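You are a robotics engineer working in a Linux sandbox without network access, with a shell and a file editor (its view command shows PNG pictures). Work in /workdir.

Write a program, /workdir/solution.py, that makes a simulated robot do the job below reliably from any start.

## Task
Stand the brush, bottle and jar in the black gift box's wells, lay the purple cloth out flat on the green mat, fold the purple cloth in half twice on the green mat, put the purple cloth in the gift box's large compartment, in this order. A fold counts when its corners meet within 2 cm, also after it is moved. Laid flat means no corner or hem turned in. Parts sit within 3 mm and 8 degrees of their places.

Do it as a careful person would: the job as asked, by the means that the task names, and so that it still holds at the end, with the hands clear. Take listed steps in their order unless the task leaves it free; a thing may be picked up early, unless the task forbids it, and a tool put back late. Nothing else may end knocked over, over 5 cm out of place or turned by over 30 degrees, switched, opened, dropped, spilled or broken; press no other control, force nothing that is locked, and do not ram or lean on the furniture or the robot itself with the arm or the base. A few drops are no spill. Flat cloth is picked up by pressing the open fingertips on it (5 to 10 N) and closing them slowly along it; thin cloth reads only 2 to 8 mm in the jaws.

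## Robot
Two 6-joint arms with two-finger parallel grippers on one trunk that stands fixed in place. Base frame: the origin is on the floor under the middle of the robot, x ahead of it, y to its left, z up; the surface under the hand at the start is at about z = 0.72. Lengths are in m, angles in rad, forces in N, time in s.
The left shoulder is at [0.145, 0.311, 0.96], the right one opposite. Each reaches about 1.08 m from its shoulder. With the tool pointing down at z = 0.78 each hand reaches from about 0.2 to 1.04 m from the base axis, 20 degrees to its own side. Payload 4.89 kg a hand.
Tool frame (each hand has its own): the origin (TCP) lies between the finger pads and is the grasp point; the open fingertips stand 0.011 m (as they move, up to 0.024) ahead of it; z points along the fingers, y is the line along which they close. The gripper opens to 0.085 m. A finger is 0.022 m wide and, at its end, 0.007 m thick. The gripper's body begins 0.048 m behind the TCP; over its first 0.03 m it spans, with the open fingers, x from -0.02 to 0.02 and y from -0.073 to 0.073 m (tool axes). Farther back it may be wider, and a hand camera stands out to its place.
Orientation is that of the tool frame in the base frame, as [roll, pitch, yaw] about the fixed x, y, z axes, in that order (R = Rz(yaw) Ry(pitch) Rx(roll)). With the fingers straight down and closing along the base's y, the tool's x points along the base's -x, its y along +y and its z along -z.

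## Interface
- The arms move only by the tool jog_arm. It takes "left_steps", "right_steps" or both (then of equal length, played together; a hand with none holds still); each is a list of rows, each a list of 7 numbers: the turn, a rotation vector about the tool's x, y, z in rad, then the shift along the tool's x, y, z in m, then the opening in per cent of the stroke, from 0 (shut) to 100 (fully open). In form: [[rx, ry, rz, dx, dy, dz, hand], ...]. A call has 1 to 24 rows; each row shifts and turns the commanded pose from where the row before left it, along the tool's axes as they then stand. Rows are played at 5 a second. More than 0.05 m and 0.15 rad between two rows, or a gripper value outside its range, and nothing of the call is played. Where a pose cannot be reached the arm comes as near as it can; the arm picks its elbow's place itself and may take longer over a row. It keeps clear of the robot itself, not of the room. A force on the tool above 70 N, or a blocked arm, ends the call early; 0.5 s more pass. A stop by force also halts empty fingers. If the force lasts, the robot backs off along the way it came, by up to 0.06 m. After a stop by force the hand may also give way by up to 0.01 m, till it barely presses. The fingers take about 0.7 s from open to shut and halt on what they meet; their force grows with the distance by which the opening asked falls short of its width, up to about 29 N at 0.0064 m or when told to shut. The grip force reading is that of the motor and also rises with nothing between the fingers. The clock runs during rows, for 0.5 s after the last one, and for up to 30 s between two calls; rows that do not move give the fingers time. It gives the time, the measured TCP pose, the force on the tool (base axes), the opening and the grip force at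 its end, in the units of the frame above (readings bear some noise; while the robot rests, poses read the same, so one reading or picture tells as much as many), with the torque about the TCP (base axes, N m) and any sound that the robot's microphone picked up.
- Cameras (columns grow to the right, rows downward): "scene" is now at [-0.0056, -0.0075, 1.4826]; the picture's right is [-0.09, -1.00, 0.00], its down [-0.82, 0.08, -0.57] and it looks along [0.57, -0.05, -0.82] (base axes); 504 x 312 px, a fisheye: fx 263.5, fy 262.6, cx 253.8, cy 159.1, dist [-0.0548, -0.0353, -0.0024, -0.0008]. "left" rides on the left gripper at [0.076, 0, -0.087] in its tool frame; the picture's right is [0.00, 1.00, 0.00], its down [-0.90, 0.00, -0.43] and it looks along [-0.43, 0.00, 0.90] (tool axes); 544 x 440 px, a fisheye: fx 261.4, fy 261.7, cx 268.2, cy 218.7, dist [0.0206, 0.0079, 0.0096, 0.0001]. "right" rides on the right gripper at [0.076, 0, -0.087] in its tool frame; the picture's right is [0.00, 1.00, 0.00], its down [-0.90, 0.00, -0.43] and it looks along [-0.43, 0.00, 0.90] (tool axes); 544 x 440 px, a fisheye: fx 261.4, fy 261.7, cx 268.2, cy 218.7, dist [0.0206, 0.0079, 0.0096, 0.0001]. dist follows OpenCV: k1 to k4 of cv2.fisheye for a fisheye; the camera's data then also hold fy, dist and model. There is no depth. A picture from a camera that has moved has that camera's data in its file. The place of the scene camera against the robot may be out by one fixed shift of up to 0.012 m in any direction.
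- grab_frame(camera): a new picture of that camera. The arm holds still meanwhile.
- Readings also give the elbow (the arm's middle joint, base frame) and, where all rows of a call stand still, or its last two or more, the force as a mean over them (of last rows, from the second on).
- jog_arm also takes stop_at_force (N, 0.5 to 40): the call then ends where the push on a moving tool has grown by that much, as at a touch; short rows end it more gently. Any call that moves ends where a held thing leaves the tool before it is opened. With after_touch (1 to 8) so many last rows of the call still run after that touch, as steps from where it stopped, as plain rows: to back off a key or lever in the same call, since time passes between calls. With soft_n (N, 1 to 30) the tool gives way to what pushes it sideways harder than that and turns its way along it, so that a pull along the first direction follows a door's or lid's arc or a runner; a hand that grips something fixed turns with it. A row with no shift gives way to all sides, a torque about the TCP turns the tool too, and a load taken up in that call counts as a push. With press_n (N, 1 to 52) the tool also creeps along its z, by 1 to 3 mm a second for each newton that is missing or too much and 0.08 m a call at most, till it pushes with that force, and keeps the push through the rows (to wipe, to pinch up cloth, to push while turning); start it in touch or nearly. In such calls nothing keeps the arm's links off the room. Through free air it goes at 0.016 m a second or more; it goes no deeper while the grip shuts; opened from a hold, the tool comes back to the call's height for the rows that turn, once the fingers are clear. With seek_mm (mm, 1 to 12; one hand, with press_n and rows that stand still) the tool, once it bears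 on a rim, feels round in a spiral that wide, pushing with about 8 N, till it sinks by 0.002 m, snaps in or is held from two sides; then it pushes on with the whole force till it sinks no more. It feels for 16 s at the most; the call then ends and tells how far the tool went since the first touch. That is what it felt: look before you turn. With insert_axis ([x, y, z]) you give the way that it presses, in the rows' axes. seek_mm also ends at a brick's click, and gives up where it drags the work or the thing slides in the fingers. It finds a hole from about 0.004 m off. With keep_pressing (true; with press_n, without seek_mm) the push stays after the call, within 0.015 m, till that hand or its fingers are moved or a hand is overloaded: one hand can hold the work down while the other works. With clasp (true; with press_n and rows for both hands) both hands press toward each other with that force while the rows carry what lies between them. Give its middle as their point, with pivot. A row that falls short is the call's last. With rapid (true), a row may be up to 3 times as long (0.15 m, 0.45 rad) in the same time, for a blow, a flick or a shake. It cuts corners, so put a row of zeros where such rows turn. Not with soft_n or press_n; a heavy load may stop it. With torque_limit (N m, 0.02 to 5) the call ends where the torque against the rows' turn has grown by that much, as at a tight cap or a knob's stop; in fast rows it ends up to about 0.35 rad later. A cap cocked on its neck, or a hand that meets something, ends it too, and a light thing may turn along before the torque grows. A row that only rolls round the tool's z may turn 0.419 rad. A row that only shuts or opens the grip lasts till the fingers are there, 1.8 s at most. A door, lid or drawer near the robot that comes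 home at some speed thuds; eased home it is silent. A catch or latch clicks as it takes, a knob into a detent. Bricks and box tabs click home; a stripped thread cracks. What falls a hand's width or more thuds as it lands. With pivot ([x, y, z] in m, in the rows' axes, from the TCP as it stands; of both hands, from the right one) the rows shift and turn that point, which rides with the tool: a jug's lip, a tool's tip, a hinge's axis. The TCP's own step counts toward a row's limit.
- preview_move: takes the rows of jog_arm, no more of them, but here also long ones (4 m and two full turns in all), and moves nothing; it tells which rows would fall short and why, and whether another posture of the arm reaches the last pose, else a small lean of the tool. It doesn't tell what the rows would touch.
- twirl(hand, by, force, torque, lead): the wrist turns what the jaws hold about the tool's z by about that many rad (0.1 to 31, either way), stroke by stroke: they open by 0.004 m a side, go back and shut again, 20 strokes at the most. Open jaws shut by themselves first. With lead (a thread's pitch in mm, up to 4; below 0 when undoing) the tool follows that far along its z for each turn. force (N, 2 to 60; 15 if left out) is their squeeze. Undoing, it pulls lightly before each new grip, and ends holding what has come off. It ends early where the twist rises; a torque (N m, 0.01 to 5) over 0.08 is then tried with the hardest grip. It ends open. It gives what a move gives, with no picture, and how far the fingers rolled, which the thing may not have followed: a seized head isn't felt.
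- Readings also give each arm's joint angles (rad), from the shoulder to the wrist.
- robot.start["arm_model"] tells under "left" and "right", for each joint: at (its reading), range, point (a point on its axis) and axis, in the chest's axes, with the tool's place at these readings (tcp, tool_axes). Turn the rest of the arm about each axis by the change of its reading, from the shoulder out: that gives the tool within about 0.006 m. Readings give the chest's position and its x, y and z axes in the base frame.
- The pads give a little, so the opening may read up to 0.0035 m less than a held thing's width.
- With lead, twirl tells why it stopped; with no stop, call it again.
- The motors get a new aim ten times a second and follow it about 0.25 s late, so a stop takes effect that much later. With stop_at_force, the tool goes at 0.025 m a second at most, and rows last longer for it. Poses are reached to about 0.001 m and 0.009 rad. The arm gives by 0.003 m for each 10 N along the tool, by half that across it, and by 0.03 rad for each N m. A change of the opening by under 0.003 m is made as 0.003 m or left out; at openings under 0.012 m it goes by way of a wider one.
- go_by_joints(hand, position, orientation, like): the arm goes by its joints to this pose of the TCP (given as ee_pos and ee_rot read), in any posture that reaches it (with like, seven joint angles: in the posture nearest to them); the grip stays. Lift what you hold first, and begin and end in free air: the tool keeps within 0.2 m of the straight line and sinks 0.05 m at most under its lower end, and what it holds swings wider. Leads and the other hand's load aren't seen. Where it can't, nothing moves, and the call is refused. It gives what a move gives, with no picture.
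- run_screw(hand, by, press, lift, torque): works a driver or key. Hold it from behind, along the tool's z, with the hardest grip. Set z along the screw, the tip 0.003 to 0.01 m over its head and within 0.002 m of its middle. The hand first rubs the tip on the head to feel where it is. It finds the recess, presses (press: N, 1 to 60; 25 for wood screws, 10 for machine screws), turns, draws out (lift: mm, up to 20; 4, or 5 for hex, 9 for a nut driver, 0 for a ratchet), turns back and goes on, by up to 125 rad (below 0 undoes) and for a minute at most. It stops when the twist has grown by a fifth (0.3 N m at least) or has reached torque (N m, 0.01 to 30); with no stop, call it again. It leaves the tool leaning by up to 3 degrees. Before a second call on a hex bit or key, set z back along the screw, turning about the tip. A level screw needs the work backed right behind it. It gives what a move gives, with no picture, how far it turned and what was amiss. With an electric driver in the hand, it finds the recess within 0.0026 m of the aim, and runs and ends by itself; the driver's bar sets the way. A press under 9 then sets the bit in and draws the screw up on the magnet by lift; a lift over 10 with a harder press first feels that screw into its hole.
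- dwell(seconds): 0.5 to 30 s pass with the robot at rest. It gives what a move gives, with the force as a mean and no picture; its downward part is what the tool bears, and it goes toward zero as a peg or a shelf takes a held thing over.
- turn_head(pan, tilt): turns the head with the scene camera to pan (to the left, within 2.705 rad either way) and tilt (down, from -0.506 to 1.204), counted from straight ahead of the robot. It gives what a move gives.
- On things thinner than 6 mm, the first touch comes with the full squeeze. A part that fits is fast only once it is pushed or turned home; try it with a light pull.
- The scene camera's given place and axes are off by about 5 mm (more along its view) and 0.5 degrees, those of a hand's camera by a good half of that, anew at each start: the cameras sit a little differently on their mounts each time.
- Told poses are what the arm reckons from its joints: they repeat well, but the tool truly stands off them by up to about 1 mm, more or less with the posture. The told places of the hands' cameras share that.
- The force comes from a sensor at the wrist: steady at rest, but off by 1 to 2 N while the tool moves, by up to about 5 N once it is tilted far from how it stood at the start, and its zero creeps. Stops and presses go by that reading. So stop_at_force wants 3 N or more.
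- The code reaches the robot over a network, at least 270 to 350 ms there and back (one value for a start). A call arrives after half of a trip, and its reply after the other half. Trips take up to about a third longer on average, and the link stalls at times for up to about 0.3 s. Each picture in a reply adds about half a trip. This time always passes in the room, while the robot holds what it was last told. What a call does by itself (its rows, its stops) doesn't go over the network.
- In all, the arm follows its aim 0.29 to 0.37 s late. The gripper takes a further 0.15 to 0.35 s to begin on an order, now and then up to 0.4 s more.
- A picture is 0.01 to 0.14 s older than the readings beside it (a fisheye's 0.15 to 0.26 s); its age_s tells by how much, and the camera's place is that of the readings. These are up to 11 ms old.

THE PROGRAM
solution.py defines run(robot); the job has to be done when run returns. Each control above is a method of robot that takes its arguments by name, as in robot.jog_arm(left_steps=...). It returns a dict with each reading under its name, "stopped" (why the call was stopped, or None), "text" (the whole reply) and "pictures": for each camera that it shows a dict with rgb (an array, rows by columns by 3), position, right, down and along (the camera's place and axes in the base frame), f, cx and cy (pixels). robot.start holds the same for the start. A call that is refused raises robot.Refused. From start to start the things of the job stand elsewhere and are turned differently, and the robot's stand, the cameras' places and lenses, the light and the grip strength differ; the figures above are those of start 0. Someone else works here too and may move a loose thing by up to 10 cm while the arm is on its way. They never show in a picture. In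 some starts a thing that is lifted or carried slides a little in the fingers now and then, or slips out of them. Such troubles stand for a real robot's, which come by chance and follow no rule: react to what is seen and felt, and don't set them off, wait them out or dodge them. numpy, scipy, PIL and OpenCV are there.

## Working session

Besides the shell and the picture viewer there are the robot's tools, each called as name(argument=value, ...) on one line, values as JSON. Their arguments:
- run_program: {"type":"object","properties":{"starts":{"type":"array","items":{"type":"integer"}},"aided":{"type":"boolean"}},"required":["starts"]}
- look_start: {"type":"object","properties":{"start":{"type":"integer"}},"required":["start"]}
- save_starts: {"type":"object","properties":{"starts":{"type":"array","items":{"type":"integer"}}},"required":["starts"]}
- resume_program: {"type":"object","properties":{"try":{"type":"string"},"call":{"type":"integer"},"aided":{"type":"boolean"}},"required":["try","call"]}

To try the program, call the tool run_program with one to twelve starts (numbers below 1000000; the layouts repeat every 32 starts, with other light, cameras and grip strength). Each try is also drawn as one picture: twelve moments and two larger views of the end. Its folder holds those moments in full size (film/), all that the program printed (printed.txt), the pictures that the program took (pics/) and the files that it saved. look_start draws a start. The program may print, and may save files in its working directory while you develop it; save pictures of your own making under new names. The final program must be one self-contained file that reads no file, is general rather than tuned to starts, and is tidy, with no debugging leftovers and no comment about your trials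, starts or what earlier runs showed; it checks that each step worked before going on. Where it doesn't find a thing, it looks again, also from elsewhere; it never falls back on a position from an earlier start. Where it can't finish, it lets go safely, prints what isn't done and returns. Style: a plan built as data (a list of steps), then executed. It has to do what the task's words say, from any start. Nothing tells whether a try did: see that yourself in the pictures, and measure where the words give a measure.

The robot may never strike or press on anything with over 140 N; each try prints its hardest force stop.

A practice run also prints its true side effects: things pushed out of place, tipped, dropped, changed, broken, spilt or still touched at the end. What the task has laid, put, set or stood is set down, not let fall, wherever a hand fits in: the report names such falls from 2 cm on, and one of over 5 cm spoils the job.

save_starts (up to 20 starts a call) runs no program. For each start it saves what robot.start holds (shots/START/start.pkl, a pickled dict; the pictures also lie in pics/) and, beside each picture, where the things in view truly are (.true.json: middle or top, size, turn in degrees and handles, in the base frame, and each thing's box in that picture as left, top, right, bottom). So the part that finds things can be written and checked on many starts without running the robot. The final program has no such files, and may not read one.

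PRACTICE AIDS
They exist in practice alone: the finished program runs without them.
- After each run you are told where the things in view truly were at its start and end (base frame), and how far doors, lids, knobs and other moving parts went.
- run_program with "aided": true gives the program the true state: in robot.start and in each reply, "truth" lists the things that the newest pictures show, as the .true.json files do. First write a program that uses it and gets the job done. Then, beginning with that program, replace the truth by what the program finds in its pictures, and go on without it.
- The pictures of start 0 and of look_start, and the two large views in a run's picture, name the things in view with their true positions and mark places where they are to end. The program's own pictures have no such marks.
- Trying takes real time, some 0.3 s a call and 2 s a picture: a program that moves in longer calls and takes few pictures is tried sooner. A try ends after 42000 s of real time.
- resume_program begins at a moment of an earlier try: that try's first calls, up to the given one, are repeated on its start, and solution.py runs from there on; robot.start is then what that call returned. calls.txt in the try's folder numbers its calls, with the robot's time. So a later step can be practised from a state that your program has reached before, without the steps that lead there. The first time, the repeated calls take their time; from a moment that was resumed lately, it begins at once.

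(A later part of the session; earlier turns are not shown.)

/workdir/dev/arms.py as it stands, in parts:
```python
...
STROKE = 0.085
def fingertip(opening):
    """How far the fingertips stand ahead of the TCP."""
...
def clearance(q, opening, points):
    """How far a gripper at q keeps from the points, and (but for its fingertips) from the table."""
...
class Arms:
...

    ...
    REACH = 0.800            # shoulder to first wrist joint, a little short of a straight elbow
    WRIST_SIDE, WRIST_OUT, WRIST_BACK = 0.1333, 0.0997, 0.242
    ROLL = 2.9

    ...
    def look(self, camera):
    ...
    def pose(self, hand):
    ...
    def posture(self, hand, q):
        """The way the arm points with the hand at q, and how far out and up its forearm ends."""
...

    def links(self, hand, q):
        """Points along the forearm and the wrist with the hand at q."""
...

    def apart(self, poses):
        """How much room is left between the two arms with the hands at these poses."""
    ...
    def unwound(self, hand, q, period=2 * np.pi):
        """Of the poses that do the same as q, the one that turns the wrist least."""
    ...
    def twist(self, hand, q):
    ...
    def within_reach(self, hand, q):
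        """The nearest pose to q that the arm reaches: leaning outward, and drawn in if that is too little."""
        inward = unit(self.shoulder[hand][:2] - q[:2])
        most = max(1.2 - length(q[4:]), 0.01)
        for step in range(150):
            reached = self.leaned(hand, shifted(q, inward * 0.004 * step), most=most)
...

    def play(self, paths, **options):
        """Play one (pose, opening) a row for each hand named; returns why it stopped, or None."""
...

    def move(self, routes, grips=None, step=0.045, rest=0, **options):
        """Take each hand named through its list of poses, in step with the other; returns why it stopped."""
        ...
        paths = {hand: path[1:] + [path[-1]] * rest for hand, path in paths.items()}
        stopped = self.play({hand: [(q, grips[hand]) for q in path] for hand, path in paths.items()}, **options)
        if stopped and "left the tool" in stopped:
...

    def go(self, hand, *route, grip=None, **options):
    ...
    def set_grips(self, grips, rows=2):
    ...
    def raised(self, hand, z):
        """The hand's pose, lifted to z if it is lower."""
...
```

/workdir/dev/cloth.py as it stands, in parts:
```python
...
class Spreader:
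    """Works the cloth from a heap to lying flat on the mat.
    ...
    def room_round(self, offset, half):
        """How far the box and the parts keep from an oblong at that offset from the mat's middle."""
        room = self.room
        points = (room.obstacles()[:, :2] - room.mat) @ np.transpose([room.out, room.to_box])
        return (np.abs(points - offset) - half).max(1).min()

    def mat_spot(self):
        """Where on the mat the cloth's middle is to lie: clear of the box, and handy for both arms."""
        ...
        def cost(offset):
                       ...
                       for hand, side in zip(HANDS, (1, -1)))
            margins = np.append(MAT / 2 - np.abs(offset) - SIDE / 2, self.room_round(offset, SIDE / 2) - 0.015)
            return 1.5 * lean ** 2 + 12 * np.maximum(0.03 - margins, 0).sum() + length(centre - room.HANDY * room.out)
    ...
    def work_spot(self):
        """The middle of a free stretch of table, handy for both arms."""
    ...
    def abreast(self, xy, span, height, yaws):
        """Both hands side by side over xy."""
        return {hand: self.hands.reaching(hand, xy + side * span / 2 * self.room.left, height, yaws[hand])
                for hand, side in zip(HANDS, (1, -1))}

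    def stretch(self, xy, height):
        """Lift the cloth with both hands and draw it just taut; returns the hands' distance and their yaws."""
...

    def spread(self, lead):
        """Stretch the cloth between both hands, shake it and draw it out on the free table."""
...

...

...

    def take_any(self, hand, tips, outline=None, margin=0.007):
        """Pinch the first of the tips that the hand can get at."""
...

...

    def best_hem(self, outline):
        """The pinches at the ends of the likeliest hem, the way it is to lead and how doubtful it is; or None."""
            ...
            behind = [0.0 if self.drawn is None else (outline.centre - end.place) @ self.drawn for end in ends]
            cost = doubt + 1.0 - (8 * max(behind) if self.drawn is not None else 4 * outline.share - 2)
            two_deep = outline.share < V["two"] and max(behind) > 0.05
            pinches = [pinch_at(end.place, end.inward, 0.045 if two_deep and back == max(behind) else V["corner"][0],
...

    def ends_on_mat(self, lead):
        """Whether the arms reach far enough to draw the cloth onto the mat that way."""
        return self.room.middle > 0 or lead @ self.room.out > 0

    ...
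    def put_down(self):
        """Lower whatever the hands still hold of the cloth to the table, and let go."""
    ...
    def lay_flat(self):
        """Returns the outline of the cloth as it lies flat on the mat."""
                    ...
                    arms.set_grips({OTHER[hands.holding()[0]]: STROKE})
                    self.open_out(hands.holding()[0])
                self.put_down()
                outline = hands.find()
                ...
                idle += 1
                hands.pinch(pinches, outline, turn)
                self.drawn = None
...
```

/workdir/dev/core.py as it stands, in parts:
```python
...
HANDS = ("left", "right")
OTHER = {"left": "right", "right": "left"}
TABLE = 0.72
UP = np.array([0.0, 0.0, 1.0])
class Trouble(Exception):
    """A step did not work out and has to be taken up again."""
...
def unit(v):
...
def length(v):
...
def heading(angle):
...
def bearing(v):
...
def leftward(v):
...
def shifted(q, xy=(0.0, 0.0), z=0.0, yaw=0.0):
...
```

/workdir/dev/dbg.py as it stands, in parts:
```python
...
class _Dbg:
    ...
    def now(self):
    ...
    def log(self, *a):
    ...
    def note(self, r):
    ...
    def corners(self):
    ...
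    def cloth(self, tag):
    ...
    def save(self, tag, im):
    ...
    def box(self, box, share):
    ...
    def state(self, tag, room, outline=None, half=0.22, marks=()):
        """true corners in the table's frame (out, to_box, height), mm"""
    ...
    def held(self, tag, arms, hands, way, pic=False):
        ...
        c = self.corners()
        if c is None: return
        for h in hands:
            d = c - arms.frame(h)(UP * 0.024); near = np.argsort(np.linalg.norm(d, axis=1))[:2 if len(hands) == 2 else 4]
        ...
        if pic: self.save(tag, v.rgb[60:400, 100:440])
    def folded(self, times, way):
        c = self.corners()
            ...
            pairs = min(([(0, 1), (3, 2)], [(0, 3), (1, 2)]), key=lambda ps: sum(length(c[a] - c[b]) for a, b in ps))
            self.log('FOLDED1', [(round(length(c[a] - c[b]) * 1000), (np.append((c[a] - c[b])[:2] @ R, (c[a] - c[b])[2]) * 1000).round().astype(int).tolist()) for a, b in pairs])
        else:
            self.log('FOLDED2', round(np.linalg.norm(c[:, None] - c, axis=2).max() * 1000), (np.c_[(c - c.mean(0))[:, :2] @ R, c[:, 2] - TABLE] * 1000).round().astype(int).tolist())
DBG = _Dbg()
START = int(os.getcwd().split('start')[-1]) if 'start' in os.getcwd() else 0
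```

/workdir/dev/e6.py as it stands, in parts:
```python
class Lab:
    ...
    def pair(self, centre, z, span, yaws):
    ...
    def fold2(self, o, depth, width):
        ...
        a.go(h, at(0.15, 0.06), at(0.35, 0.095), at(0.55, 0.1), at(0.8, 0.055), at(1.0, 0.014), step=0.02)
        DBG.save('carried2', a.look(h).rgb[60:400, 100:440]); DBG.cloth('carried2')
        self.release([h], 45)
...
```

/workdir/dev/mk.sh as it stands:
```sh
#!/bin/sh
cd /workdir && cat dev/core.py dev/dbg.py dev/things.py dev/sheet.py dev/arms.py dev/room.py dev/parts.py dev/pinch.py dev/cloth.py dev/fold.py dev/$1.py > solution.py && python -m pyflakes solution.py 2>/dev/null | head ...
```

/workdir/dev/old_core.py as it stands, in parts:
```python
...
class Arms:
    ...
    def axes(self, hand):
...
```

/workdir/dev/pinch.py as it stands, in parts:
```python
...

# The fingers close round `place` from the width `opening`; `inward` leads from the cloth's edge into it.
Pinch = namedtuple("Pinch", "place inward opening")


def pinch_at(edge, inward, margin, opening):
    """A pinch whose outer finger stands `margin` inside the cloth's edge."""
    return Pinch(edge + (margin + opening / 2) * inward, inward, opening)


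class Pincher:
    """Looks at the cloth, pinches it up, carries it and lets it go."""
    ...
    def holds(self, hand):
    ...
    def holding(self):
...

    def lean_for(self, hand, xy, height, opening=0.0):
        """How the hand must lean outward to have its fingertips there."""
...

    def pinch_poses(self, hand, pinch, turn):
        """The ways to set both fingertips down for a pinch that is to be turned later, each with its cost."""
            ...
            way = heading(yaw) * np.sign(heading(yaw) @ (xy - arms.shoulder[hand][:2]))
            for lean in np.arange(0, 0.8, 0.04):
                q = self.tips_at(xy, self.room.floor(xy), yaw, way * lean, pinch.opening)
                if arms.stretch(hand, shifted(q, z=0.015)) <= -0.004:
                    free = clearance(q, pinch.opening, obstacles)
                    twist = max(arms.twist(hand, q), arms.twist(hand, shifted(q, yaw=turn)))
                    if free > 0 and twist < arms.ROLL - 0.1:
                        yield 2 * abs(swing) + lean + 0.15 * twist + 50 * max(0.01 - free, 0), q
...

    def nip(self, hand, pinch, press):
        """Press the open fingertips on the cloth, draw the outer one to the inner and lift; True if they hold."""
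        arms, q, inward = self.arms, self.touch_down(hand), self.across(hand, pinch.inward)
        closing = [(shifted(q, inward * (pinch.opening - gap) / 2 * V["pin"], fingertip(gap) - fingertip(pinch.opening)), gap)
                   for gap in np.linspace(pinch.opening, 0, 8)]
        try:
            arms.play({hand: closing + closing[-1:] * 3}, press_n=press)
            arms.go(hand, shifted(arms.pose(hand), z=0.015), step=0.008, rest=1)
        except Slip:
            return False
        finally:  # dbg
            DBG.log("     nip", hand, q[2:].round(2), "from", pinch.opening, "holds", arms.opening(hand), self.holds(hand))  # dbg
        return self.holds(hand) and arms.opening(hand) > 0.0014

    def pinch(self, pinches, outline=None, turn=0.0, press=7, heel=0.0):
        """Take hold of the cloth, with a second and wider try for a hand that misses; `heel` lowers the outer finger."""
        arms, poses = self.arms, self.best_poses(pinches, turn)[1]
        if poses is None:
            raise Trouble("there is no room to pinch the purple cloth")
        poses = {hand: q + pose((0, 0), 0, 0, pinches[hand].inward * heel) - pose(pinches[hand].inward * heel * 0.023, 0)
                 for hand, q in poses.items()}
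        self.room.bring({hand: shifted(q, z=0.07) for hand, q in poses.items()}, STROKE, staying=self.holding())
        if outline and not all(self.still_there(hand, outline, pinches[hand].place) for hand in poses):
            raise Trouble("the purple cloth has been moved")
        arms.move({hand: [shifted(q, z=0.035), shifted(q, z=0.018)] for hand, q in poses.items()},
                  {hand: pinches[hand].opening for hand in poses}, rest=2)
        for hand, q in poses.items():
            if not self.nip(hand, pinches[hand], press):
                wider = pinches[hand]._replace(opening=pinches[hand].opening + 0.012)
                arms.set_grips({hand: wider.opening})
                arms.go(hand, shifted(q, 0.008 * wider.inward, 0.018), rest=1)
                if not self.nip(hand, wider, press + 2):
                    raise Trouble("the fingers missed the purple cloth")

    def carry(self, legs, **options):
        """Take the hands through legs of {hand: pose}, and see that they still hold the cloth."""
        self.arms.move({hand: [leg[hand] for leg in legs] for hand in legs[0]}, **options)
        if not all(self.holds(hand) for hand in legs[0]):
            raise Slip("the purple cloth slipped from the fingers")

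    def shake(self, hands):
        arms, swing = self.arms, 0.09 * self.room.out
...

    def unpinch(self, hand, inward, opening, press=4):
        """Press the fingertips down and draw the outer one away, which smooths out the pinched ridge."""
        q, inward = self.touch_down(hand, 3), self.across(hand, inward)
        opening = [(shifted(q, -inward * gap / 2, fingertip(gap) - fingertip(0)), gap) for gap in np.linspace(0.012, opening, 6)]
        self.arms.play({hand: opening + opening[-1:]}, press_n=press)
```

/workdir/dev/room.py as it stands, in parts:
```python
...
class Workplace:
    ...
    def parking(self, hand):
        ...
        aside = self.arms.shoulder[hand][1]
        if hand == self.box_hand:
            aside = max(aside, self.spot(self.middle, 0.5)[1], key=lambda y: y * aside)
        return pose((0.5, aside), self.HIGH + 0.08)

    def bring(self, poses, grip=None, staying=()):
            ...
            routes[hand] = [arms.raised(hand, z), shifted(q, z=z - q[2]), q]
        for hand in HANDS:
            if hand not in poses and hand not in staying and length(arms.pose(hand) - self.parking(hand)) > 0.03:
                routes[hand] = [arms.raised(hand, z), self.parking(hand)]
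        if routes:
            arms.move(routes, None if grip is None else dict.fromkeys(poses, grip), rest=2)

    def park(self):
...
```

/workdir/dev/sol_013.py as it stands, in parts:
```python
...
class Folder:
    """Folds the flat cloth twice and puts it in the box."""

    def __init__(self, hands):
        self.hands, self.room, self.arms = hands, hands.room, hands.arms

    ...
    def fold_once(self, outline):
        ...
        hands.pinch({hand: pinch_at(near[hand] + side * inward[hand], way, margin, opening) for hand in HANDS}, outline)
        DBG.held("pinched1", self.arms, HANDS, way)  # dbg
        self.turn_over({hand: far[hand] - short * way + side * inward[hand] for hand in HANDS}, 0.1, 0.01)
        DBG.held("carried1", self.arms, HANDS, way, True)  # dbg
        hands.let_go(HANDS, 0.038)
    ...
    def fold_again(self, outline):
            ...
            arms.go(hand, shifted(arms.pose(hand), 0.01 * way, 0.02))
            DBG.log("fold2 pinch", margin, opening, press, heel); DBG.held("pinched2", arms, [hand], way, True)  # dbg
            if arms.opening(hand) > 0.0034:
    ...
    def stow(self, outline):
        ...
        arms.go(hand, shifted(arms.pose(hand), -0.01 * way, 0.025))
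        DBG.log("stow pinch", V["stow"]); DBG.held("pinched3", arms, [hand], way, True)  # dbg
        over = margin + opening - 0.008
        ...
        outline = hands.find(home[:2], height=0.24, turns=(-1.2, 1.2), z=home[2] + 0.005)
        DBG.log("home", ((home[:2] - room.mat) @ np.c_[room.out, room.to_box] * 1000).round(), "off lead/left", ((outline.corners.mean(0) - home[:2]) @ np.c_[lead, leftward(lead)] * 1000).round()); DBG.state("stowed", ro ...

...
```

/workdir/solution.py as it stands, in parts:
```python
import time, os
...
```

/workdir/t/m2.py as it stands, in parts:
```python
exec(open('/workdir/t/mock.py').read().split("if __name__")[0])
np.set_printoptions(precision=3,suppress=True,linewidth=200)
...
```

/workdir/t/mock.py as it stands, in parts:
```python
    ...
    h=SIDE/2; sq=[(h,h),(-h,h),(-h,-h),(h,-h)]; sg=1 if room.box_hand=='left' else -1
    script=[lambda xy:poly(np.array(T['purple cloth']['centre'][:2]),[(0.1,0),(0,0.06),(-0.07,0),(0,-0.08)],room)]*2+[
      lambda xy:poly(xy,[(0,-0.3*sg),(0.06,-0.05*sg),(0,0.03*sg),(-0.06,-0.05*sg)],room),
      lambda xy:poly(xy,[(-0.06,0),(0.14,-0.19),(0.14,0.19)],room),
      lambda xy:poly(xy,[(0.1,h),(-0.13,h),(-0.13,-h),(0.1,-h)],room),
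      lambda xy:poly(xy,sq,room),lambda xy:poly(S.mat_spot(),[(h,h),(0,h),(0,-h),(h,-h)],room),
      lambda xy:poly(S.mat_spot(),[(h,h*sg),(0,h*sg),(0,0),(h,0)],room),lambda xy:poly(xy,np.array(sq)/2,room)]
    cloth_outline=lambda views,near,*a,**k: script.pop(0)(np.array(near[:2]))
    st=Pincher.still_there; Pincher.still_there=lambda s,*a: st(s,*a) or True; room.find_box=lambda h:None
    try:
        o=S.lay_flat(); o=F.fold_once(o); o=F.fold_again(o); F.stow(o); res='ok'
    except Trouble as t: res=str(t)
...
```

```bash
cd /workdir; cp dev/pinch.py dev/old13_pinch.py; cp dev/cloth.py dev/old13_cloth.py; cp dev/fold.py dev/old13_fold.py
python - <<'E'
import re
def sub(path, old, new):
    s=open(path).read(); assert s.count(old)==1,(path,old[:60],s.count(old)); open(path,'w').write(s.replace(old,new))
A='dev/arms.py'
sub(A,'''    WRIST_SIDE, WRIST_OUT''','''    FOLDED = 0.165           # the same with the elbow bent as far as it goes
    WRIST_SIDE, WRIST_OUT''')
sub(A,'''    def links(self''','''    def cramp(self, hand, q):
        """By how much q is too near for the arm."""
        return self.FOLDED - length(self.posture(hand, q)[1])

    def links(self''')
sub(A,'''        most = max(1.2 - length(q[4:]), 0.01)
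''','''        q = q + pose((0, 0), 0, 0, inward * np.clip(self.cramp(hand, q) / self.WRIST_BACK, 0, 0.5))
        most = max(1.2 - length(q[4:]), 0.01)
''')
s=open(A).read(); a=s.index('    def move(self'); b=s.index('        stopped = self.play({hand: [(q, grips')
s=s[:a]+'''    def paths(self, routes, step=0.045):
        """Each hand's poses, row by row and in step with the other, from where it is through its route."""
        paths = {hand: [self.pose(hand)] for hand in routes}
        for leg in range(max(len(route) for route in routes.values())):
            ends = {hand: (paths[hand][-1], route[min(leg, len(route) - 1)]) for hand, route in routes.items()}
            count = 1
            while True:
                legs = {hand: [self.within_reach(hand, a + (b - a) * i / count) for i in range(1, count + 1)]
                        for hand, (a, b) in ends.items()}
                jumps = np.concatenate([np.diff([ends[hand][0]] + legs[hand], axis=0) for hand in legs])
                over = max(np.linalg.norm(jumps[:, :3], axis=1).max() / step,
                           np.linalg.norm(jumps[:, 3:], axis=1).max() / 0.135)
                if over <= 1 or count > 200:
                    break
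                count = max(count + 1, int(count * over))
            for hand in routes:
                paths[hand] += legs[hand]
        return paths

    def meet(self, paths, room):
        """Whether the paths bring the arms nearer than that to each other, and nearer than they are."""
        still = {hand: self.pose(hand) for hand in HANDS}
        gaps = [self.apart({**still, **dict(zip(paths, row))}) for row in zip(*paths.values())]
        return min(gaps) < min(room, gaps[0] - 0.01)

    def move(self, routes, grips=None, step=0.045, rest=0, **options):
        """Take each hand named through its list of poses; returns why it stopped, or None."""
        grips, paths = {**self.grip, **(grips or {})}, self.paths(routes, step)
        if self.meet(paths, -0.025):
            raise Trouble("the arms would get in each other's way")
        paths = {hand: path[1:] + [path[-1]] * rest for hand, path in paths.items()}
'''+s[b:]
open(A,'w').write(s)
R='dev/room.py'
sub(R,'''        if hand == self.box_hand:
            aside = max(aside, self.spot(self.middle, 0.5)[1], key=lambda y: y * aside)
''','''        if self.box_hand:
            aside = max(aside, self.spot(self.middle, 0.5 if hand == self.box_hand else -0.45)[1], key=lambda y: y * aside)
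''')
sub(R,'''        for hand in HANDS:
            if hand not in poses and hand not in staying and length(arms.pose(hand) - self.parking(hand)) > 0.03:
                routes[hand] = [arms.raised(hand, z), self.parking(hand)]
        if routes:
            arms.move(routes, None if grip is None else dict.fromkeys(poses, grip), rest=2)
''','''        parkers = {hand: [arms.raised(hand, z), self.parking(hand)] for hand in HANDS if hand not in poses
                   and hand not in staying and length(arms.pose(hand) - self.parking(hand)) > 0.03}
        if parkers and routes and arms.meet(arms.paths({**routes, **parkers}), 0.03):
            arms.move(parkers)
            parkers = {}
        if routes or parkers:
            arms.move({**routes, **parkers}, None if grip is None else dict.fromkeys(poses, grip), rest=2)
''')
P='dev/pinch.py'
s=open(P).read(); a=s.index('    def lean_for'); b=s.index('    def pinch_poses')
s=s[:a]+'''    def lean_for(self, hand, xy, height, opening=0.0, least=(0.0, 0.0)):
        """How the hand must lean, from `least` on outward, to have its fingertips there."""
        leans = least + np.arange(0, 1.2, 0.02)[:, None] * unit(xy - self.arms.shoulder[hand][:2])
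        return next((lean for lean in leans if self.arms.stretch(hand, self.tips_at(xy, height, 0.0, lean, opening)) <= 0), leans[-1])

    def reaching(self, hand, xy, height, yaw, opening=0.0, lean=(0.0, 0.0)):
        """The same, leaning as the arm needs it, and higher where the gripper would meet something."""
        obstacles = self.room.obstacles()
        for extra in np.arange(0, 0.1, 0.004):
            q = self.tips_at(xy, height + extra, yaw, self.lean_for(hand, xy, height + extra, opening, lean), opening)
            if clearance(q, opening, obstacles) > -0.003:
                break
        return q

'''+s[b:]
open(P,'w').write(s)
sub(P,'''            for lean in np.arange(0, 0.8, 0.04):
                q = self.tips_at(xy, self.room.floor(xy), yaw, way * lean, pinch.opening)
                if arms.stretch(hand, shifted(q, z=0.015)) <= -0.004:
''','''            way *= -1 if arms.cramp(hand, pose(xy, TABLE + 0.02)) > 0 else 1
            for lean in np.arange(0, 0.8, 0.04):
                q = self.tips_at(xy, self.room.floor(xy), yaw, way * lean, pinch.opening)
                if arms.stretch(hand, shifted(q, z=0.015)) <= -0.004 and arms.cramp(hand, q) <= 0:
''')
sub(P,'if free > 0 and twist','if free > 0.004 and twist')
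sub(P,'''# The fingers close round `place` from the width `opening`; `inward` leads from the cloth's edge into it.
Pinch = namedtuple("Pinch", "place inward opening")


def pinch_at(edge, inward, margin, opening):
    """A pinch whose outer finger stands `margin` inside the cloth's edge."""
    return Pinch(edge + (margin + opening / 2) * inward, inward, opening)
''','''# The fingers are set down round `place`, `opening` apart along `inward`, and meet `shift` further that way.
Pinch = namedtuple("Pinch", "place inward opening shift", defaults=[0.0])


def pinch_at(edge, inward, margin, opening):
    """A pinch whose outer finger starts `margin` inside the cloth's edge, while the inner one stands still."""
    return Pinch(edge + (margin + opening / 2) * inward, inward, opening, opening / 2)
''')
s=open(P).read(); a=s.index('    def nip('); b=s.index('    def carry(')
s=s[:a]+'''    def nip(self, hand, pinch, press):
        """Press the open fingertips on the cloth, close them along it and lift; True if they hold."""
        arms, q, inward = self.arms, self.touch_down(hand), self.across(hand, pinch.inward)
        closing = [(shifted(q, inward * pinch.shift * (1 - gap / pinch.opening), fingertip(gap) - fingertip(pinch.opening)), gap)
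                   for gap in np.linspace(pinch.opening, 0, 9)]
        try:
            arms.play({hand: closing[:1] * 3 + closing + closing[-1:] * 3}, press_n=press)
            pressed = (np.round(arms.readings[hand + "_force"], 1), round(arms.place(hand)[2] - TABLE, 4))  # dbg
            arms.go(hand, shifted(arms.pose(hand), z=0.015), step=0.008, rest=1)
        except Slip:
            pressed = "slip"  # dbg
            return False
        finally:  # dbg
            DBG.log("     nip", hand, q[3:].round(2), "from", round(pinch.opening, 3), "holds", arms.opening(hand), self.holds(hand), press, *locals().get("pressed", ()))  # dbg
        return self.holds(hand) and arms.opening(hand) > 0.0014

    def approach(self, poses, openings, outline=None):
        """Bring the fingertips to just above their places; given an outline, see that the cloth has not been moved."""
        self.room.bring({hand: shifted(q, z=0.07) for hand, q in poses.items()}, STROKE, staying=self.holding())
        if outline and not all(self.still_there(hand, outline, q[:2]) for hand, q in poses.items()):
            raise Moved("the purple cloth has been moved")
        self.arms.move({hand: [shifted(q, z=0.035), shifted(q, z=0.018)] for hand, q in poses.items()}, openings, rest=2)

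    def pinch(self, pinches, outline=None, turn=0.0, press=7, heel=0.0):
        """Take hold of the cloth, with a second and wider try for a hand that misses; `heel` lowers the outer finger."""
        arms, poses = self.arms, self.best_poses(pinches, turn)[1]
        if poses is None:
            raise Trouble("there is no room to pinch the purple cloth")
        poses = {hand: q + pose(-pinches[hand].inward * heel * 0.023, 0, 0, pinches[hand].inward * heel) for hand, q in poses.items()}
        self.approach(poses, {hand: pinches[hand].opening for hand in poses}, outline)
        for hand, q in poses.items():
            first = pinches[hand]
            if not self.nip(hand, first, press):
                wider = first._replace(opening=min(first.opening + 0.012, STROKE), shift=first.shift * 1.25)
                arms.set_grips({hand: wider.opening})
                arms.go(hand, shifted(q, first.shift / 3 * first.inward, 0.018), rest=1)
                if not self.nip(hand, wider, press + 2):
                    raise Trouble("the fingers missed the purple cloth")

'''+s[b:]
s=s.replace('''    def shake(self''','''    def draw_out(self, ends, yaws, lead, hang, run, floor=0.0, last=0.008, lean=0.0, opening=0.0):
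        """Lay the hanging cloth down behind the hands, which end at `ends`; its hem is first swept along for `run`."""
        path = ((hang + run + 0.03, hang + 0.035, 0.0), (hang + run, hang - 0.008, 0.0), (0.9 * hang + 0.25 * run, 0.9 * hang - 0.008, 0.0),
                (0.45 * hang, 0.42 * hang, 0.5), (0.025, last + 0.014, 0.9), (0.0, last, 1.0))
        legs = [{hand: self.reaching(hand, end - lead * back, floor + height, yaws[hand], opening * (share == 1), -lead * lean * share)
                 for hand, end in ends.items()} for back, height, share in path]
        self.carry(legs[:1], rest=2)
        self.carry(legs[1:], step=0.025)

    def shake(self''')
s=s.replace('''class Pincher:''','''class Moved(Trouble):
    """The cloth is no longer where it was seen."""


class Pincher:''')
s=s.replace('''    def unpinch(self, hand, inward, opening, press=4):
        """Press the fingertips down and draw the outer one away, which smooths out the pinched ridge."""''','''    def unpinch(self, hand, inward, opening, press=4, pin=1.0):
        """Press the fingertips down and draw the outer one away, which smooths out a ridge."""''').replace('-inward * gap / 2, fingertip','-inward * pin * gap / 2, fingertip').replace('np.linspace(0.012, opening, 6)]','np.linspace(0.012, opening, 7)]')
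open(P,'w').write(s)

C='dev/cloth.py'
sub(C,'''self.room_round(offset, SIDE / 2) - 0.015)''','''self.room_round(offset + lane, np.abs(lane) + SIDE / 2) - 0.015)''')
sub(C,'''        room = self.room

        def cost(offset):
            centre = room.spot(*offset)
            lean = max''','''        room, lane = self.room, np.array([np.sign(self.room.middle) * 0.07, 0.0])

        def cost(offset):
            centre = room.spot(*offset)
            lean = max''')
sub(C,'''            return 15 * max(0.02 - self.room_round(offset, (0.18, 0.22)), 0) + 15 * max(0.29 - nearest, 0) \\
                + 5 * max(strain + 0.02, 0) + length(centre - (0.5, 0.0)) + 4 * max(abs(centre[1]) - 0.25, 0)''',
'''            return 30 * max(0.035 - self.room_round(offset, (0.19, 0.22)), 0) + 15 * max(0.33 - nearest, 0) \\
                + 3 * max(strain + 0.02, 0) + length(centre - (0.5, 0.0))''')
s=open(C).read(); a=s.index('    def spread('); b=s.index('    def take_any')
s=s[:a]+'''    def beside(self, xy, span):
        return {hand: xy + side * span / 2 * self.room.left for hand, side in zip(HANDS, (1, -1))}

    def spread(self, lead):
        """Stretch the cloth between both hands, shake it and draw it out on the free table."""
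        hands, middle = self.hands, self.work_spot()
        hands.seen_at = middle + 0.03 * lead
        span, yaws = self.stretch(middle, 0.38)
        hands.carry([self.abreast(middle, span - 0.01, 0.38, yaws)])
        hands.shake(HANDS)
        hands.draw_out(self.beside(middle + 0.16 * lead, span - 0.01), yaws, lead, 0.255, 0.05, last=0.01)
        hands.let_go(HANDS)
        self.drawn = lead

    def lay_on_mat(self, lead):
        """Stretch the cloth by the corners of a hem and draw it out on the mat, that hem ahead."""
        room, hands = self.room, self.hands
        hands.seen_at = self.mat_spot()
        finish = hands.seen_at + lead * (SIDE / 2 - 0.03)
        span, yaws = self.stretch(finish - lead * 0.33, 0.33)
        hands.draw_out(self.beside(finish, span - 0.006), yaws, lead, 0.25, 0.12, last=0.006)
        for hand, side in zip(HANDS, (1, -1)):
            hands.unpinch(hand, -unit(lead + side * room.left), 0.06, V["unpinch"])
        hands.let_go(HANDS, 0.06)
        self.drawn = lead

    def smooth(self, outline, corners):
        """Stroke these corners outward, while the other finger holds the cloth."""
        hands = self.hands
        for corner in corners:
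            stroke = pinch_at(corner, unit(outline.centre - corner), -0.006, 0.07)
            _, poses = min((hands.best_poses({hand: stroke}) for hand in HANDS), key=lambda each: each[0])
            for hand, q in (poses or {}).items():
                hands.approach({hand: shifted(q, stroke.inward * 0.029, 0.008)}, {hand: 0.012})
                hands.unpinch(hand, stroke.inward, stroke.opening, V["iron"])
                hands.let_go([hand], stroke.opening)

    def trail(self, hand):
        """Let the cloth hang from one hand and draw it out on the free table, away from the box."""
        arms, hands, middle, away = self.arms, self.hands, self.work_spot(), -self.room.to_box
        yaw, hands.seen_at = arms.pose(hand)[3], middle + 0.05 * away

        def at(ahead, height):
            return {hand: hands.reaching(hand, middle + away * ahead, height, yaw)}
        self.room.bring({}, staying=[hand])
        hands.carry([{hand: arms.raised(hand, TABLE + 0.4)}, at(-0.05, 0.47)])
        hands.shake([hand])
        hands.carry([at(-0.19, 0.39), at(-0.06, 0.28), at(0.13, 0.09) if hand == self.room.box_hand else at(0.19, 0.04),
                     at(0.16 if hand == self.room.box_hand else 0.26, 0.016)])

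'''+s[b:]
s=s.replace('''        return {hand: self.hands.reaching(hand, xy + side * span / 2 * self.room.left, height, yaws[hand])
                for hand, side in zip(HANDS, (1, -1))}''','''        return {hand: self.hands.reaching(hand, place, height, yaws[hand]) for hand, place in self.beside(xy, span).items()}''')
a=s.index('    def take_any'); b=s.index('    def best_hem')
s=s[:a]+'''    def take_any(self, hands, tips, margin=0.007):
        """Pinch the first of the tips that one of these hands can get at."""
        pinches = [{hand: pinch_at(tip.place, tip.inward, margin, 0.048)} for hand in hands for tip in tips]
        self.hands.pinch(next((each for each in pinches if self.hands.best_poses(each)[1]), pinches[0]))

    def take_up(self, outline, deep):
        """Take a heap with one hand, at a tip or, if `deep`, by the topmost layer further in."""
        tips = sorted(outline.tips(), key=lambda tip: 0.05 * abs(tip.angle - 1.4) - length(tip.place - outline.centre))
        DBG.state("heap", self.room, outline, marks=[tips[0].place])  # dbg
        self.take_any([OTHER[self.room.box_hand], self.room.box_hand], tips, 0.05 if deep else 0.007)

    def open_out(self, hand):
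        """Trail the cloth from the hand that holds it, take its far end with the other, and spread it."""
        hands = self.hands
        self.trail(hand)
        if hand == self.room.box_hand:
            return
        grip = hands.fingertips(hand)[:2]
        outline = hands.watch(OTHER[hand], grip + 0.3 * self.room.to_box, 0.28)
        if outline is None:
            raise Trouble("the purple cloth does not trail from the hand")
        tips = sorted(outline.tips(2.6), key=lambda tip: -length(tip.place - grip))
        shoulders = [tip for tip in tips if length(tip.place - tips[0].place) > 0.04
                     and length(tip.place - grip) > 0.72 * length(tips[0].place - grip)]
        DBG.state("kite", self.room, outline, marks=[(shoulders + tips)[0].place])  # dbg
        self.take_any([OTHER[hand]], shoulders + tips)
        self.spread(self.room.out)

'''+s[b:]
open(C,'w').write(s)
sub(C,'''            cost = doubt + 1.0 - (8 * max(behind) if self.drawn is not None else 4 * outline.share - 2)
''','''            cost = doubt + 1.0 - (8 * max(behind) if self.drawn is not None and outline.share < 0.88 else 4 * outline.share - 2)
''')
sub(C,'''        """Whether the arms reach far enough to draw the cloth onto the mat that way."""
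        return self.room.middle > 0 or lead @ self.room.out > 0''','''        """Whether there is table enough before the mat to draw the cloth onto it that way."""
        return self.room.middle * (lead @ self.room.out) < 0''')
sub(C,"hands.pinch(pinches, outline, turn)","hands.pinch(pinches, turn=turn)")
sub(C,'''                    self.open_out(hands.holding()[0])
                self.put_down()''','''                    self.open_out(hands.holding()[0])
                self.put_down()''')
E
cat > dev/fold.py <<'E'

# ---------------------------------------------------------------- folding and stowing the cloth

class Folder:
    """Folds the flat cloth twice and puts it in the box.

    Lifted by the line of the fold, the cloth hangs doubled, and is laid down so.
    """

    def __init__(self, hands):
        self.hands, self.room, self.arms = hands, hands.room, hands.arms

    def middles(self, outline, way):
        """The middles of two opposite sides of the outline, the second further along `way`."""
        return [pair.mean(0) for pair in np.split(outline.corners[np.argsort(outline.corners @ way)], 2)]

    def lift(self, holders, height):
        arms = self.arms
        self.hands.carry([{hand: arms.raised(hand, TABLE + height + fingertip(0)) for hand in holders}], step=0.025)

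    def fold_once(self, outline):
        room, arms, hands = self.room, self.arms, self.hands
        inset, opening, press, lean = V["fold1"]
        right, left = self.middles(outline, room.left)
        line = unit(left - right)
        lead = leftward(line) * np.sign(room.middle)
        ends = dict(left=left - inset * line, right=right + inset * line)
        hands.pinch({hand: Pinch(ends[hand], lead, opening) for hand in HANDS}, outline, press=press)
        DBG.rel("pinched1", arms, HANDS, lead, True)  # dbg
        hang = SIDE / 2 - opening / 2
        self.lift(HANDS, hang + 0.035)
        DBG.rel("hanging1", arms, HANDS, lead)  # dbg
        hands.draw_out({hand: ends[hand] - lead * 0.015 for hand in HANDS}, {hand: arms.pose(hand)[3] for hand in HANDS},
                       lead, hang, 0.07, last=0.01, lean=lean, opening=0.03)
        DBG.rel("carried1", arms, HANDS, lead, True)  # dbg
        hands.let_go(HANDS, 0.034)
        outline = hands.find((left + right) / 2 - lead * SIDE / 4, height=0.26, turns=(-1.2, 1.2))
        DBG.state("fold1", room, outline, 0.18); DBG.folded(1, lead)  # dbg
        self.spine = lead
        return outline

    def fold_again(self, outline):
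        room, arms, hands = self.room, self.arms, self.hands
        hand = OTHER[room.box_hand]
        for offset, opening, press in V["fold2"]:
            hems, spine = self.middles(outline, self.spine)
            across = unit(spine - hems)
            lead = leftward(across) * np.sign(leftward(across) @ room.to_box)
            place = (hems + spine) / 2 + offset * across
            hands.pinch({hand: Pinch(place, lead, opening)}, outline, press=press)
            self.lift([hand], 0.045)
            DBG.log("fold2 pinch", offset, opening, press); DBG.rel("pinched2", arms, [hand], lead, True)  # dbg
            if DBG.folded(1, lead) < DBG.first + 0.014 or offset > 0.05:  # dbg
                break
            arms.go(hand, hands.reaching(hand, place, 0.018, arms.pose(hand)[3]))
            hands.unpinch(hand, lead, min(opening + 0.01, STROKE), 3, 0.0)
            hands.let_go([hand], min(opening + 0.01, STROKE))
            outline = hands.find(height=0.26)
            DBG.state("again", room, outline, 0.18); DBG.first = DBG.folded(1, self.spine)  # dbg
        else:
            return self.turn_end_over(outline)
        hang = np.hypot(SIDE / 2, 2.2 * offset) - opening / 2
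        self.lift([hand], hang + 0.035)
        DBG.rel("hanging2", arms, [hand], lead, True)  # dbg
        end = place + lead * 0.06 - offset * across
        hands.draw_out({hand: end}, {hand: arms.pose(hand)[3]}, lead, hang, 0.06, last=0.014, lean=V["fold1"][3], opening=0.03)
        DBG.rel("carried2", arms, [hand], lead, True)  # dbg
        hands.let_go([hand], 0.036)
        outline = hands.find(end - lead * SIDE / 4, height=0.22, turns=(-1.2, 1.2), z=TABLE + 0.005)
        DBG.state("fold2", room, outline, 0.13); DBG.folded(2, lead)  # dbg
        self.spines = (lead, across)
        return outline

    def turn_end_over(self, outline):
        room, arms, hands = self.room, self.arms, self.hands
        hand = OTHER[room.box_hand]
        margin, opening, press, heel, lean, sweep = V["turn"]
        source, goal = self.middles(outline, room.to_box)
        way = unit(goal - source)
        hands.pinch({hand: pinch_at(source - self.spine * 0.015, way, margin, opening)}, outline, press=press, heel=heel)
        arms.go(hand, shifted(arms.pose(hand), 0.01 * way, 0.02))
        DBG.log("turn pinch", V["turn"]); DBG.rel("pinched2", arms, [hand], way, True); DBG.folded(1, way)  # dbg
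        xy, yaw, end = hands.fingertips(hand)[:2], arms.pose(hand)[3], goal - self.spine * 0.015 - way * (margin + opening - 0.003)
        arc = ((0.15, 0.06, 0.0), (0.35, 0.095, 0.0), (0.55, 0.1, 0.0), (0.8, 0.055, 0.0), (1.0, 0.012, 0.04))
        hands.carry([{hand: hands.reaching(hand, xy + share * (end - xy), height, yaw, gap, -way * lean * share)}
                     for share, height, gap in arc], step=0.02)
        DBG.rel("carried2", arms, [hand], way, True)  # dbg
        arms.set_grips({hand: 0.04}, 3)
        arms.go(hand, shifted(arms.pose(hand), way * sweep, 0.002), step=0.015)
        hands.let_go([hand], 0.04)
        outline = hands.find(goal - way * SIDE / 4, height=0.22, turns=(-1.2, 1.2), z=TABLE + 0.005)
        DBG.state("fold2", room, outline, 0.13); DBG.folded(2, way)  # dbg
        self.spines = (-way, self.spine)
        return outline

    def stow(self, outline):
        room, arms, hands = self.room, self.arms, self.hands
        home, centre = room.box(COMPARTMENT), outline.corners.mean(0)
        hand = min(HANDS, key=lambda hand: max(arms.stretch(hand, pose(xy, TABLE + 0.05)) for xy in (home, centre)))
        margin, opening, press, heel, pin = V["stow"]
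        edge = self.middles(outline, self.spines[0])[1]
        way, reach = unit(edge - centre), length(edge - centre)
        pinch = pinch_at(edge, -way, margin, opening)
        hands.pinch({hand: pinch._replace(shift=pinch.shift * pin)}, outline, press=press, heel=heel)
        arms.go(hand, shifted(arms.pose(hand), -0.01 * way, 0.025))
        DBG.log("stow pinch", V["stow"]); DBG.rel("pinched3", arms, [hand], way, True)  # dbg
        hang, yaw, obstacles, options = SIDE / 2 - 0.028, arms.pose(hand)[3], room.obstacles(), []
        floor = home[2] - TABLE
        for quarter in (0, 1, 3):
            lead = heading(bearing(room.box.axes[:, 0]) + quarter * np.pi / 2)
            finish = home[:2] + lead * (hang - SIDE / 4 + 0.003)
            q = hands.reaching(hand, finish, floor + 0.014, 0.0, 0.03)
            turned_yaw = arms.unwound(hand, shifted(q, yaw=yaw + bearing(lead) - bearing(way)))[3]
            q = hands.reaching(hand, finish, floor + 0.014, turned_yaw, 0.03)
            options.append((2 * length(q[4:]) + 0.2 * arms.twist(hand, q) + 100 * max(0.012 - clearance(q, 0.04, obstacles), 0), lead, finish, turned_yaw))
        _, lead, finish, turned_yaw = min(options, key=lambda each: each[0])
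        here = hands.fingertips(hand)[:2]
        hands.carry([{hand: hands.reaching(hand, here - way * hang * 0.5, hang, yaw)},
                     {hand: hands.reaching(hand, here - way * hang * 0.5, hang + 0.13, yaw)},
                     {hand: hands.reaching(hand, finish - lead * (hang + 0.04), hang + 0.13, turned_yaw)}], step=0.025, rest=2)
        DBG.rel("hanging3", arms, [hand], lead, True)  # dbg
        hands.draw_out({hand: finish}, {hand: turned_yaw}, lead, hang, 0.008, floor + 0.004, 0.01, V["fold1"][3], 0.03)
        hands.seen_at = home[:2]
        hands.let_go([hand], 0.036)
        outline = hands.find(home[:2], height=0.24, turns=(-1.2, 1.2), z=home[2] + 0.005)
        DBG.log("off lead/left", ((outline.corners.mean(0) - home[:2]) @ np.c_[lead, leftward(lead)] * 1000).round()); DBG.state("stowed", room, outline, 0.13); DBG.folded(2, lead)  # dbg
E
python - <<'E'
p='/workdir/dev/dbg.py'; s=open(p).read()
s=s.replace('''    def folded(self''','''    def rel(self, tag, arms, hands, way, pic=False):
        """all true corners against the middle of the fingertips (along way, leftward, up), mm"""
        self.truth.pop('purple cloth', None); v = arms.look(hands[0])
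        if self.corners() is None: arms.look('scene')
        c = self.corners()
        if c is None: return
        d = c - np.mean([arms.frame(h)(UP * 0.024) for h in hands], 0)
        self.log('    ', tag, 'v', v.id, [arms.opening(h) for h in hands], (np.c_[d[:, :2] @ way, d[:, :2] @ leftward(way), d[:, 2]] * 1000).round().astype(int).tolist())
        if pic: self.save(tag, v.rgb[20:420, 40:504])
    first = 0.0
    def folded(self''')
s=s.replace('''        if c is None: return
        R = np''','''        if c is None: return 0.0
        R = np''')
s=s.replace('''for a, b in pairs])
        else:''','''for a, b in pairs])
            return max(length(c[a] - c[b]) for a, b in pairs)
        else:''')
open(p,'w').write(s)
p='/workdir/dev/fold.py'; s=open(p).read()
s=s.replace('DBG.state("fold1", room, outline, 0.18); DBG.folded(1, lead)','DBG.state("fold1", room, outline, 0.18); DBG.first = DBG.folded(1, lead)')
open(p,'w').write(s)
E
cat > dev/e11.py <<'E'

ORDER = [0, 4, 6, 8, 9, 13, 16, 19, 20, 21, 25, 31]
K = ORDER.index(START) if START in ORDER else 0
F1 = [(0.02, 0.05, 7, 0.0), (0.03, 0.06, 7, 0.45), (0.02, 0.05, 10, 0.45), (0.035, 0.05, 6, 0.0)]
F2 = [[(0.0, 0.055, 6), (0.0, 0.07, 18), (0.055, 0.055, 9)],
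      [(0.0, 0.055, 12), (0.0, 0.08, 30)],
      [(0.035, 0.06, 10), (0.055, 0.06, 10)],
      [(0.0, 0.055, 3), (-0.03, 0.055, 22)]]
TU = [(-0.006, 0.036, 9, 0.1, 0.5, 0.03), (-0.006, 0.042, 9, 0.14, 0.0, 0.06), (-0.006, 0.036, 12, 0.14, 0.0, 0.05)]
ST = [(-0.006, 0.05, 9, 0.12, 1), (-0.006, 0.055, 9, 0.12, 0), (-0.006, 0.045, 12, 0.18, 1)]


def variant(k):
    return dict(unpinch=[4, 8][k % 2], iron=[0, 4, 9][k % 3], two=0.53, corner=[(0.009, 0.05), (0.012, 0.046)][k // 2 % 2], cap=640,
                fold1=F1[(k + k // 4) % 4], fold2=F2[k % 4], turn=TU[k // 2 % 3], stow=ST[(k + k // 3) % 3])


V = variant(K)


def run(robot):
    room = Workplace(robot); DBG.arms = room.arms; DBG.note(robot.start); hands = Pincher(room); S = Spreader(hands); F = Folder(hands)
    room.survey(0); room.calibrate(0)
    try: room.find_box(room.handiest(room.box.place[:2]))
    except Trouble as t: DBG.log('TROUBLE', t)
    for k in range(K, K + 30, 5):
        V.update(variant(k)); DBG.log(V)
        try:
            o = S.lay_flat()
            if V['iron']:
                S.smooth(o, o.corners[np.argsort(-o.gaps)[:3]])
                o = hands.find(); DBG.state('ironed', room, o, 0.18)
            o = F.fold_once(o)
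            o = F.fold_again(o)
            F.stow(o)
        except Trouble as t:
            DBG.log('TROUBLE', t); S.put_down()
        except SystemExit:
            S.put_down(); break
        except Exception:
            DBG.log(traceback.format_exc()); print('crash'); break
        if DBG.now() > 520: break
    DBG.log('real', time.time() - DBG.t0)
E
sed -i 's/o=S.lay_flat(); o=F.fold_once(o)/V.update(variant(n)); V["cap"]=1e9; o=S.lay_flat(); S.smooth(o,o.corners[:3]); o=F.fold_once(o)/; s/    script=\[lambda/    DBG.folded=lambda *a:0.0 if n%2 else 0.1*("fold_again" in [f.name for f in traceback.extract_stack()] and not hasattr(DBG,"x") and H.holding()!=[]); script=[lambda/' t/mock.py
python - <<'E'
p='/workdir/t/mock.py'; s=open(p).read()
s=s.replace("lambda xy:poly(xy,[(0.1,h),(-0.13,h),(-0.13,-h),(0.1,-h)],room),","lambda xy:poly(xy,[(0.1,h),(-0.13,h),(-0.13,-h),(0.1,-h)],room),")
a=s.index("      lambda xy:poly(xy,sq,room),"); b=s.index("    st=Pincher")
s=s[:a]+"""      ]
    def cloth_outline(views,near,*a,**k):
        names=[f.name for f in traceback.extract_stack()]; xy=np.array(near[:2])
        if 'stow' in names or 'turn_end_over' in names or k.get('z',0)>TABLE+0.004: return poly(xy,np.array(sq)/2,room)
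        if 'fold_once' in names or 'fold_again' in names: return poly(xy,np.array(sq)*(0.5,1),room)
        return script.pop(0)(xy) if script else poly(xy,sq,room)
"""+s[b:]
open(p,'w').write(s)
E
sh dev/mk.sh e11; (python t/mock.py 0 4 6 8 9 13 > /tmp/m1 2>&1 &  python t/mock.py 16 19 20 21 25 31 > /tmp/m2 2>&1; wait); cat /tmp/m1 /tmp/m2
```

```text
0 ok 0 t 380 apart (np.float64(0.02), 'carry', 'stretch') lean 0.41 short 0.005 work [ 0.5  -0.28] mat [ 0.76 -0.26] [ 0.73 -0.22] 8
4 ok 0 t 433 apart (np.float64(0.006), 'carry', 'stretch') lean 0.45 short 0 work [0.5  0.05] mat [0.44 0.01] [ 0.47 -0.  ] 9
6 ok 0 t 421 apart (np.float64(0.007), 'carry', 'stretch') lean 0.18 short 0 work [ 0.5  -0.01] mat [ 0.44 -0.09] [ 0.47 -0.05] 9
8 ok 0 t 387 apart (np.float64(0.02), 'carry', 'stretch') lean 0.45 short 0.005 work [ 0.5  -0.19] mat [ 0.76 -0.21] [ 0.73 -0.17] 8
9 ok 0 t 378 apart (np.float64(0.006), 'carry', 'stretch') lean 0.12 short 0 work [0.5  0.09] mat [0.44 0.01] [0.47 0.02] 9
13 ok 0 t 378 apart (np.float64(0.006), 'carry', 'stretch') lean 0.18 short 0 work [0.5  0.09] mat [0.44 0.01] [0.47 0.02] 9
16 ok 0 t 384 apart (np.float64(0.002), 'bring', 'watch') lean 0.7 short 0.002 work [ 0.5  -0.41] mat [ 0.76 -0.41] [ 0.72 -0.36] 9
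19 ok 0 t 338 apart (np.float64(-0.01), 'bring', 'watch') lean 0.85 short 0.004 work [ 0.5  -0.44] mat [ 0.81 -0.36] [ 0.76 -0.37] 9
20 ok 0 t 384 apart (np.float64(0.018), 'bring', 'watch') lean 0.49 short 0.003 work [ 0.5  -0.35] mat [ 0.76 -0.21] [ 0.73 -0.26] 8
21 ok 0 t 382 apart (np.float64(0.006), 'carry', 'stretch') lean 0.45 short 0 work [0.5  0.05] mat [0.44 0.01] [ 0.47 -0.  ] 9
25 ok 0 t 389 apart (np.float64(0.006), 'carry', 'stretch') lean 0.12 short 0 work [ 0.5  -0.01] mat [ 0.44 -0.19] [ 0.47 -0.15] 9
31 ok 0 t 333 apart (np.float64(0.017), 'carry', 'stretch') lean 0.56 short 0.0 work [0.56 0.09] mat [0.59 0.04] [0.58 0.08] 8
```

```bash
cd /workdir; W=1 python t/mock.py 19 | cut -c1-200 | head; grep -E "nip|TROUBLE" /tmp/mock_start4/log.txt | cut -c1-120
```

```text
-0.004 carry draw_out [[0.36, -0.35, 0.77, 0.41, 0.0, 0.0], [0.36, -0.53, 0.77, 2.13, -0.0, -0.0]]
-0.007 carry draw_out [[0.35, -0.35, 0.76, 0.41, 0.0, 0.0], [0.35, -0.53, 0.76, 2.1, -0.0, -0.0]]
-0.01 carry draw_out [[0.34, -0.35, 0.75, 0.41, 0.0, 0.0], [0.34, -0.53, 0.75, 2.06, -0.0, -0.0]]
-0.01 let_go spread [[0.34, -0.35, 0.75, 0.41, 0.0, -0.0], [0.34, -0.53, 0.75, 2.06, -0.0, -0.0]]
-0.01 let_go spread [[0.34, -0.35, 0.75, 0.41, 0.0, -0.0], [0.34, -0.53, 0.75, 2.06, -0.0, -0.0]]
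-0.01 let_go spread [[0.34, -0.35, 0.75, 0.41, 0.0, -0.0], [0.34, -0.53, 0.75, 2.06, -0.0, -0.0]]
-0.01 let_go spread [[0.34, -0.35, 0.78, 0.41, 0.0, -0.0], [0.34, -0.53, 0.78, 2.06, -0.0, -0.0]]
-0.01 let_go spread [[0.34, -0.35, 0.8, 0.41, 0.0, -0.0], [0.34, -0.53, 0.8, 2.06, -0.0, -0.0]]
-0.01 bring watch [[0.34, -0.35, 0.84, 0.41, 0.0, -0.0], [0.34, -0.53, 0.85, 2.06, -0.0, -0.0]]
-0.01 bring watch [[0.34, -0.35, 0.89, 0.41, 0.0, -0.0], [0.34, -0.53, 0.89, 2.06, -0.0, -0.0]]
  19.2      nip right [-1.5  0.   0. ] from 0.048 holds 0.007 True 7 [0. 0. 0.] 0.021
  49.8      nip left [-1.35  0.09 -0.39] from 0.048 holds 0.007 True 7 [0. 0. 0.] 0.0167
  91.8      nip left [-0.21  0.12 -0.03] from 0.046 holds 0.007 True 7 [0. 0. 0.] 0.0222
  99.0      nip right [ 1.56 -0.    0.  ] from 0.046 holds 0.007 True 7 [0. 0. 0.] 0.021
 141.4      nip left [-0.79  0.    0.  ] from 0.046 holds 0.007 True 7 [0. 0. 0.] 0.021
 148.6      nip right [ 0.8  0.  -0. ] from 0.046 holds 0.007 True 7 [0. 0. 0.] 0.021
 236.4      nip left [-1.57  0.   -0.44] from 0.05 holds 0.007 True 6 [0. 0. 0.] 0.0168
 243.6      nip right [-1.57  0.    0.  ] from 0.05 holds 0.007 True 6 [0. 0. 0.] 0.021
 279.0      nip right [-0.  0.  0.] from 0.055 holds 0.007 True 3 [0. 0. 0.] 0.021
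 313.8      nip right [-0.   -0.   -0.12] from 0.055 holds 0.007 True 9 [0. 0. 0.] 0.021
```

```bash
cd /workdir; python - <<'E'
p='dev/cloth.py'; s=open(p).read()
old='''            return 30 * max(0.035'''
new='''            cramp = max(self.arms.cramp(hand, pose(centre - 0.16 * room.out, TABLE + 0.03)) for hand in HANDS)
            return 2.5 * max(cramp + 0.03, 0) + 30 * max(0.035'''
assert old in s; open(p,'w').write(s.replace(old,new))
E
sh dev/mk.sh e11; python t/mock.py 16 19 20 | cut -c1-200
```

```text
16 ok 0 t 384 apart (np.float64(0.002), 'bring', 'watch') lean 0.7 short 0.002 work [ 0.5  -0.41] mat [ 0.76 -0.41] [ 0.72 -0.36] 9
19 ok 0 t 338 apart (np.float64(0.001), 'bring', 'watch') lean 0.85 short 0.01 work [ 0.54 -0.44] mat [ 0.81 -0.36] [ 0.76 -0.37] 8
20 ok 0 t 385 apart (np.float64(0.024), 'carry', 'stretch') lean 0.49 short 0.003 work [ 0.54 -0.35] mat [ 0.76 -0.21] [ 0.73 -0.26] 8
```

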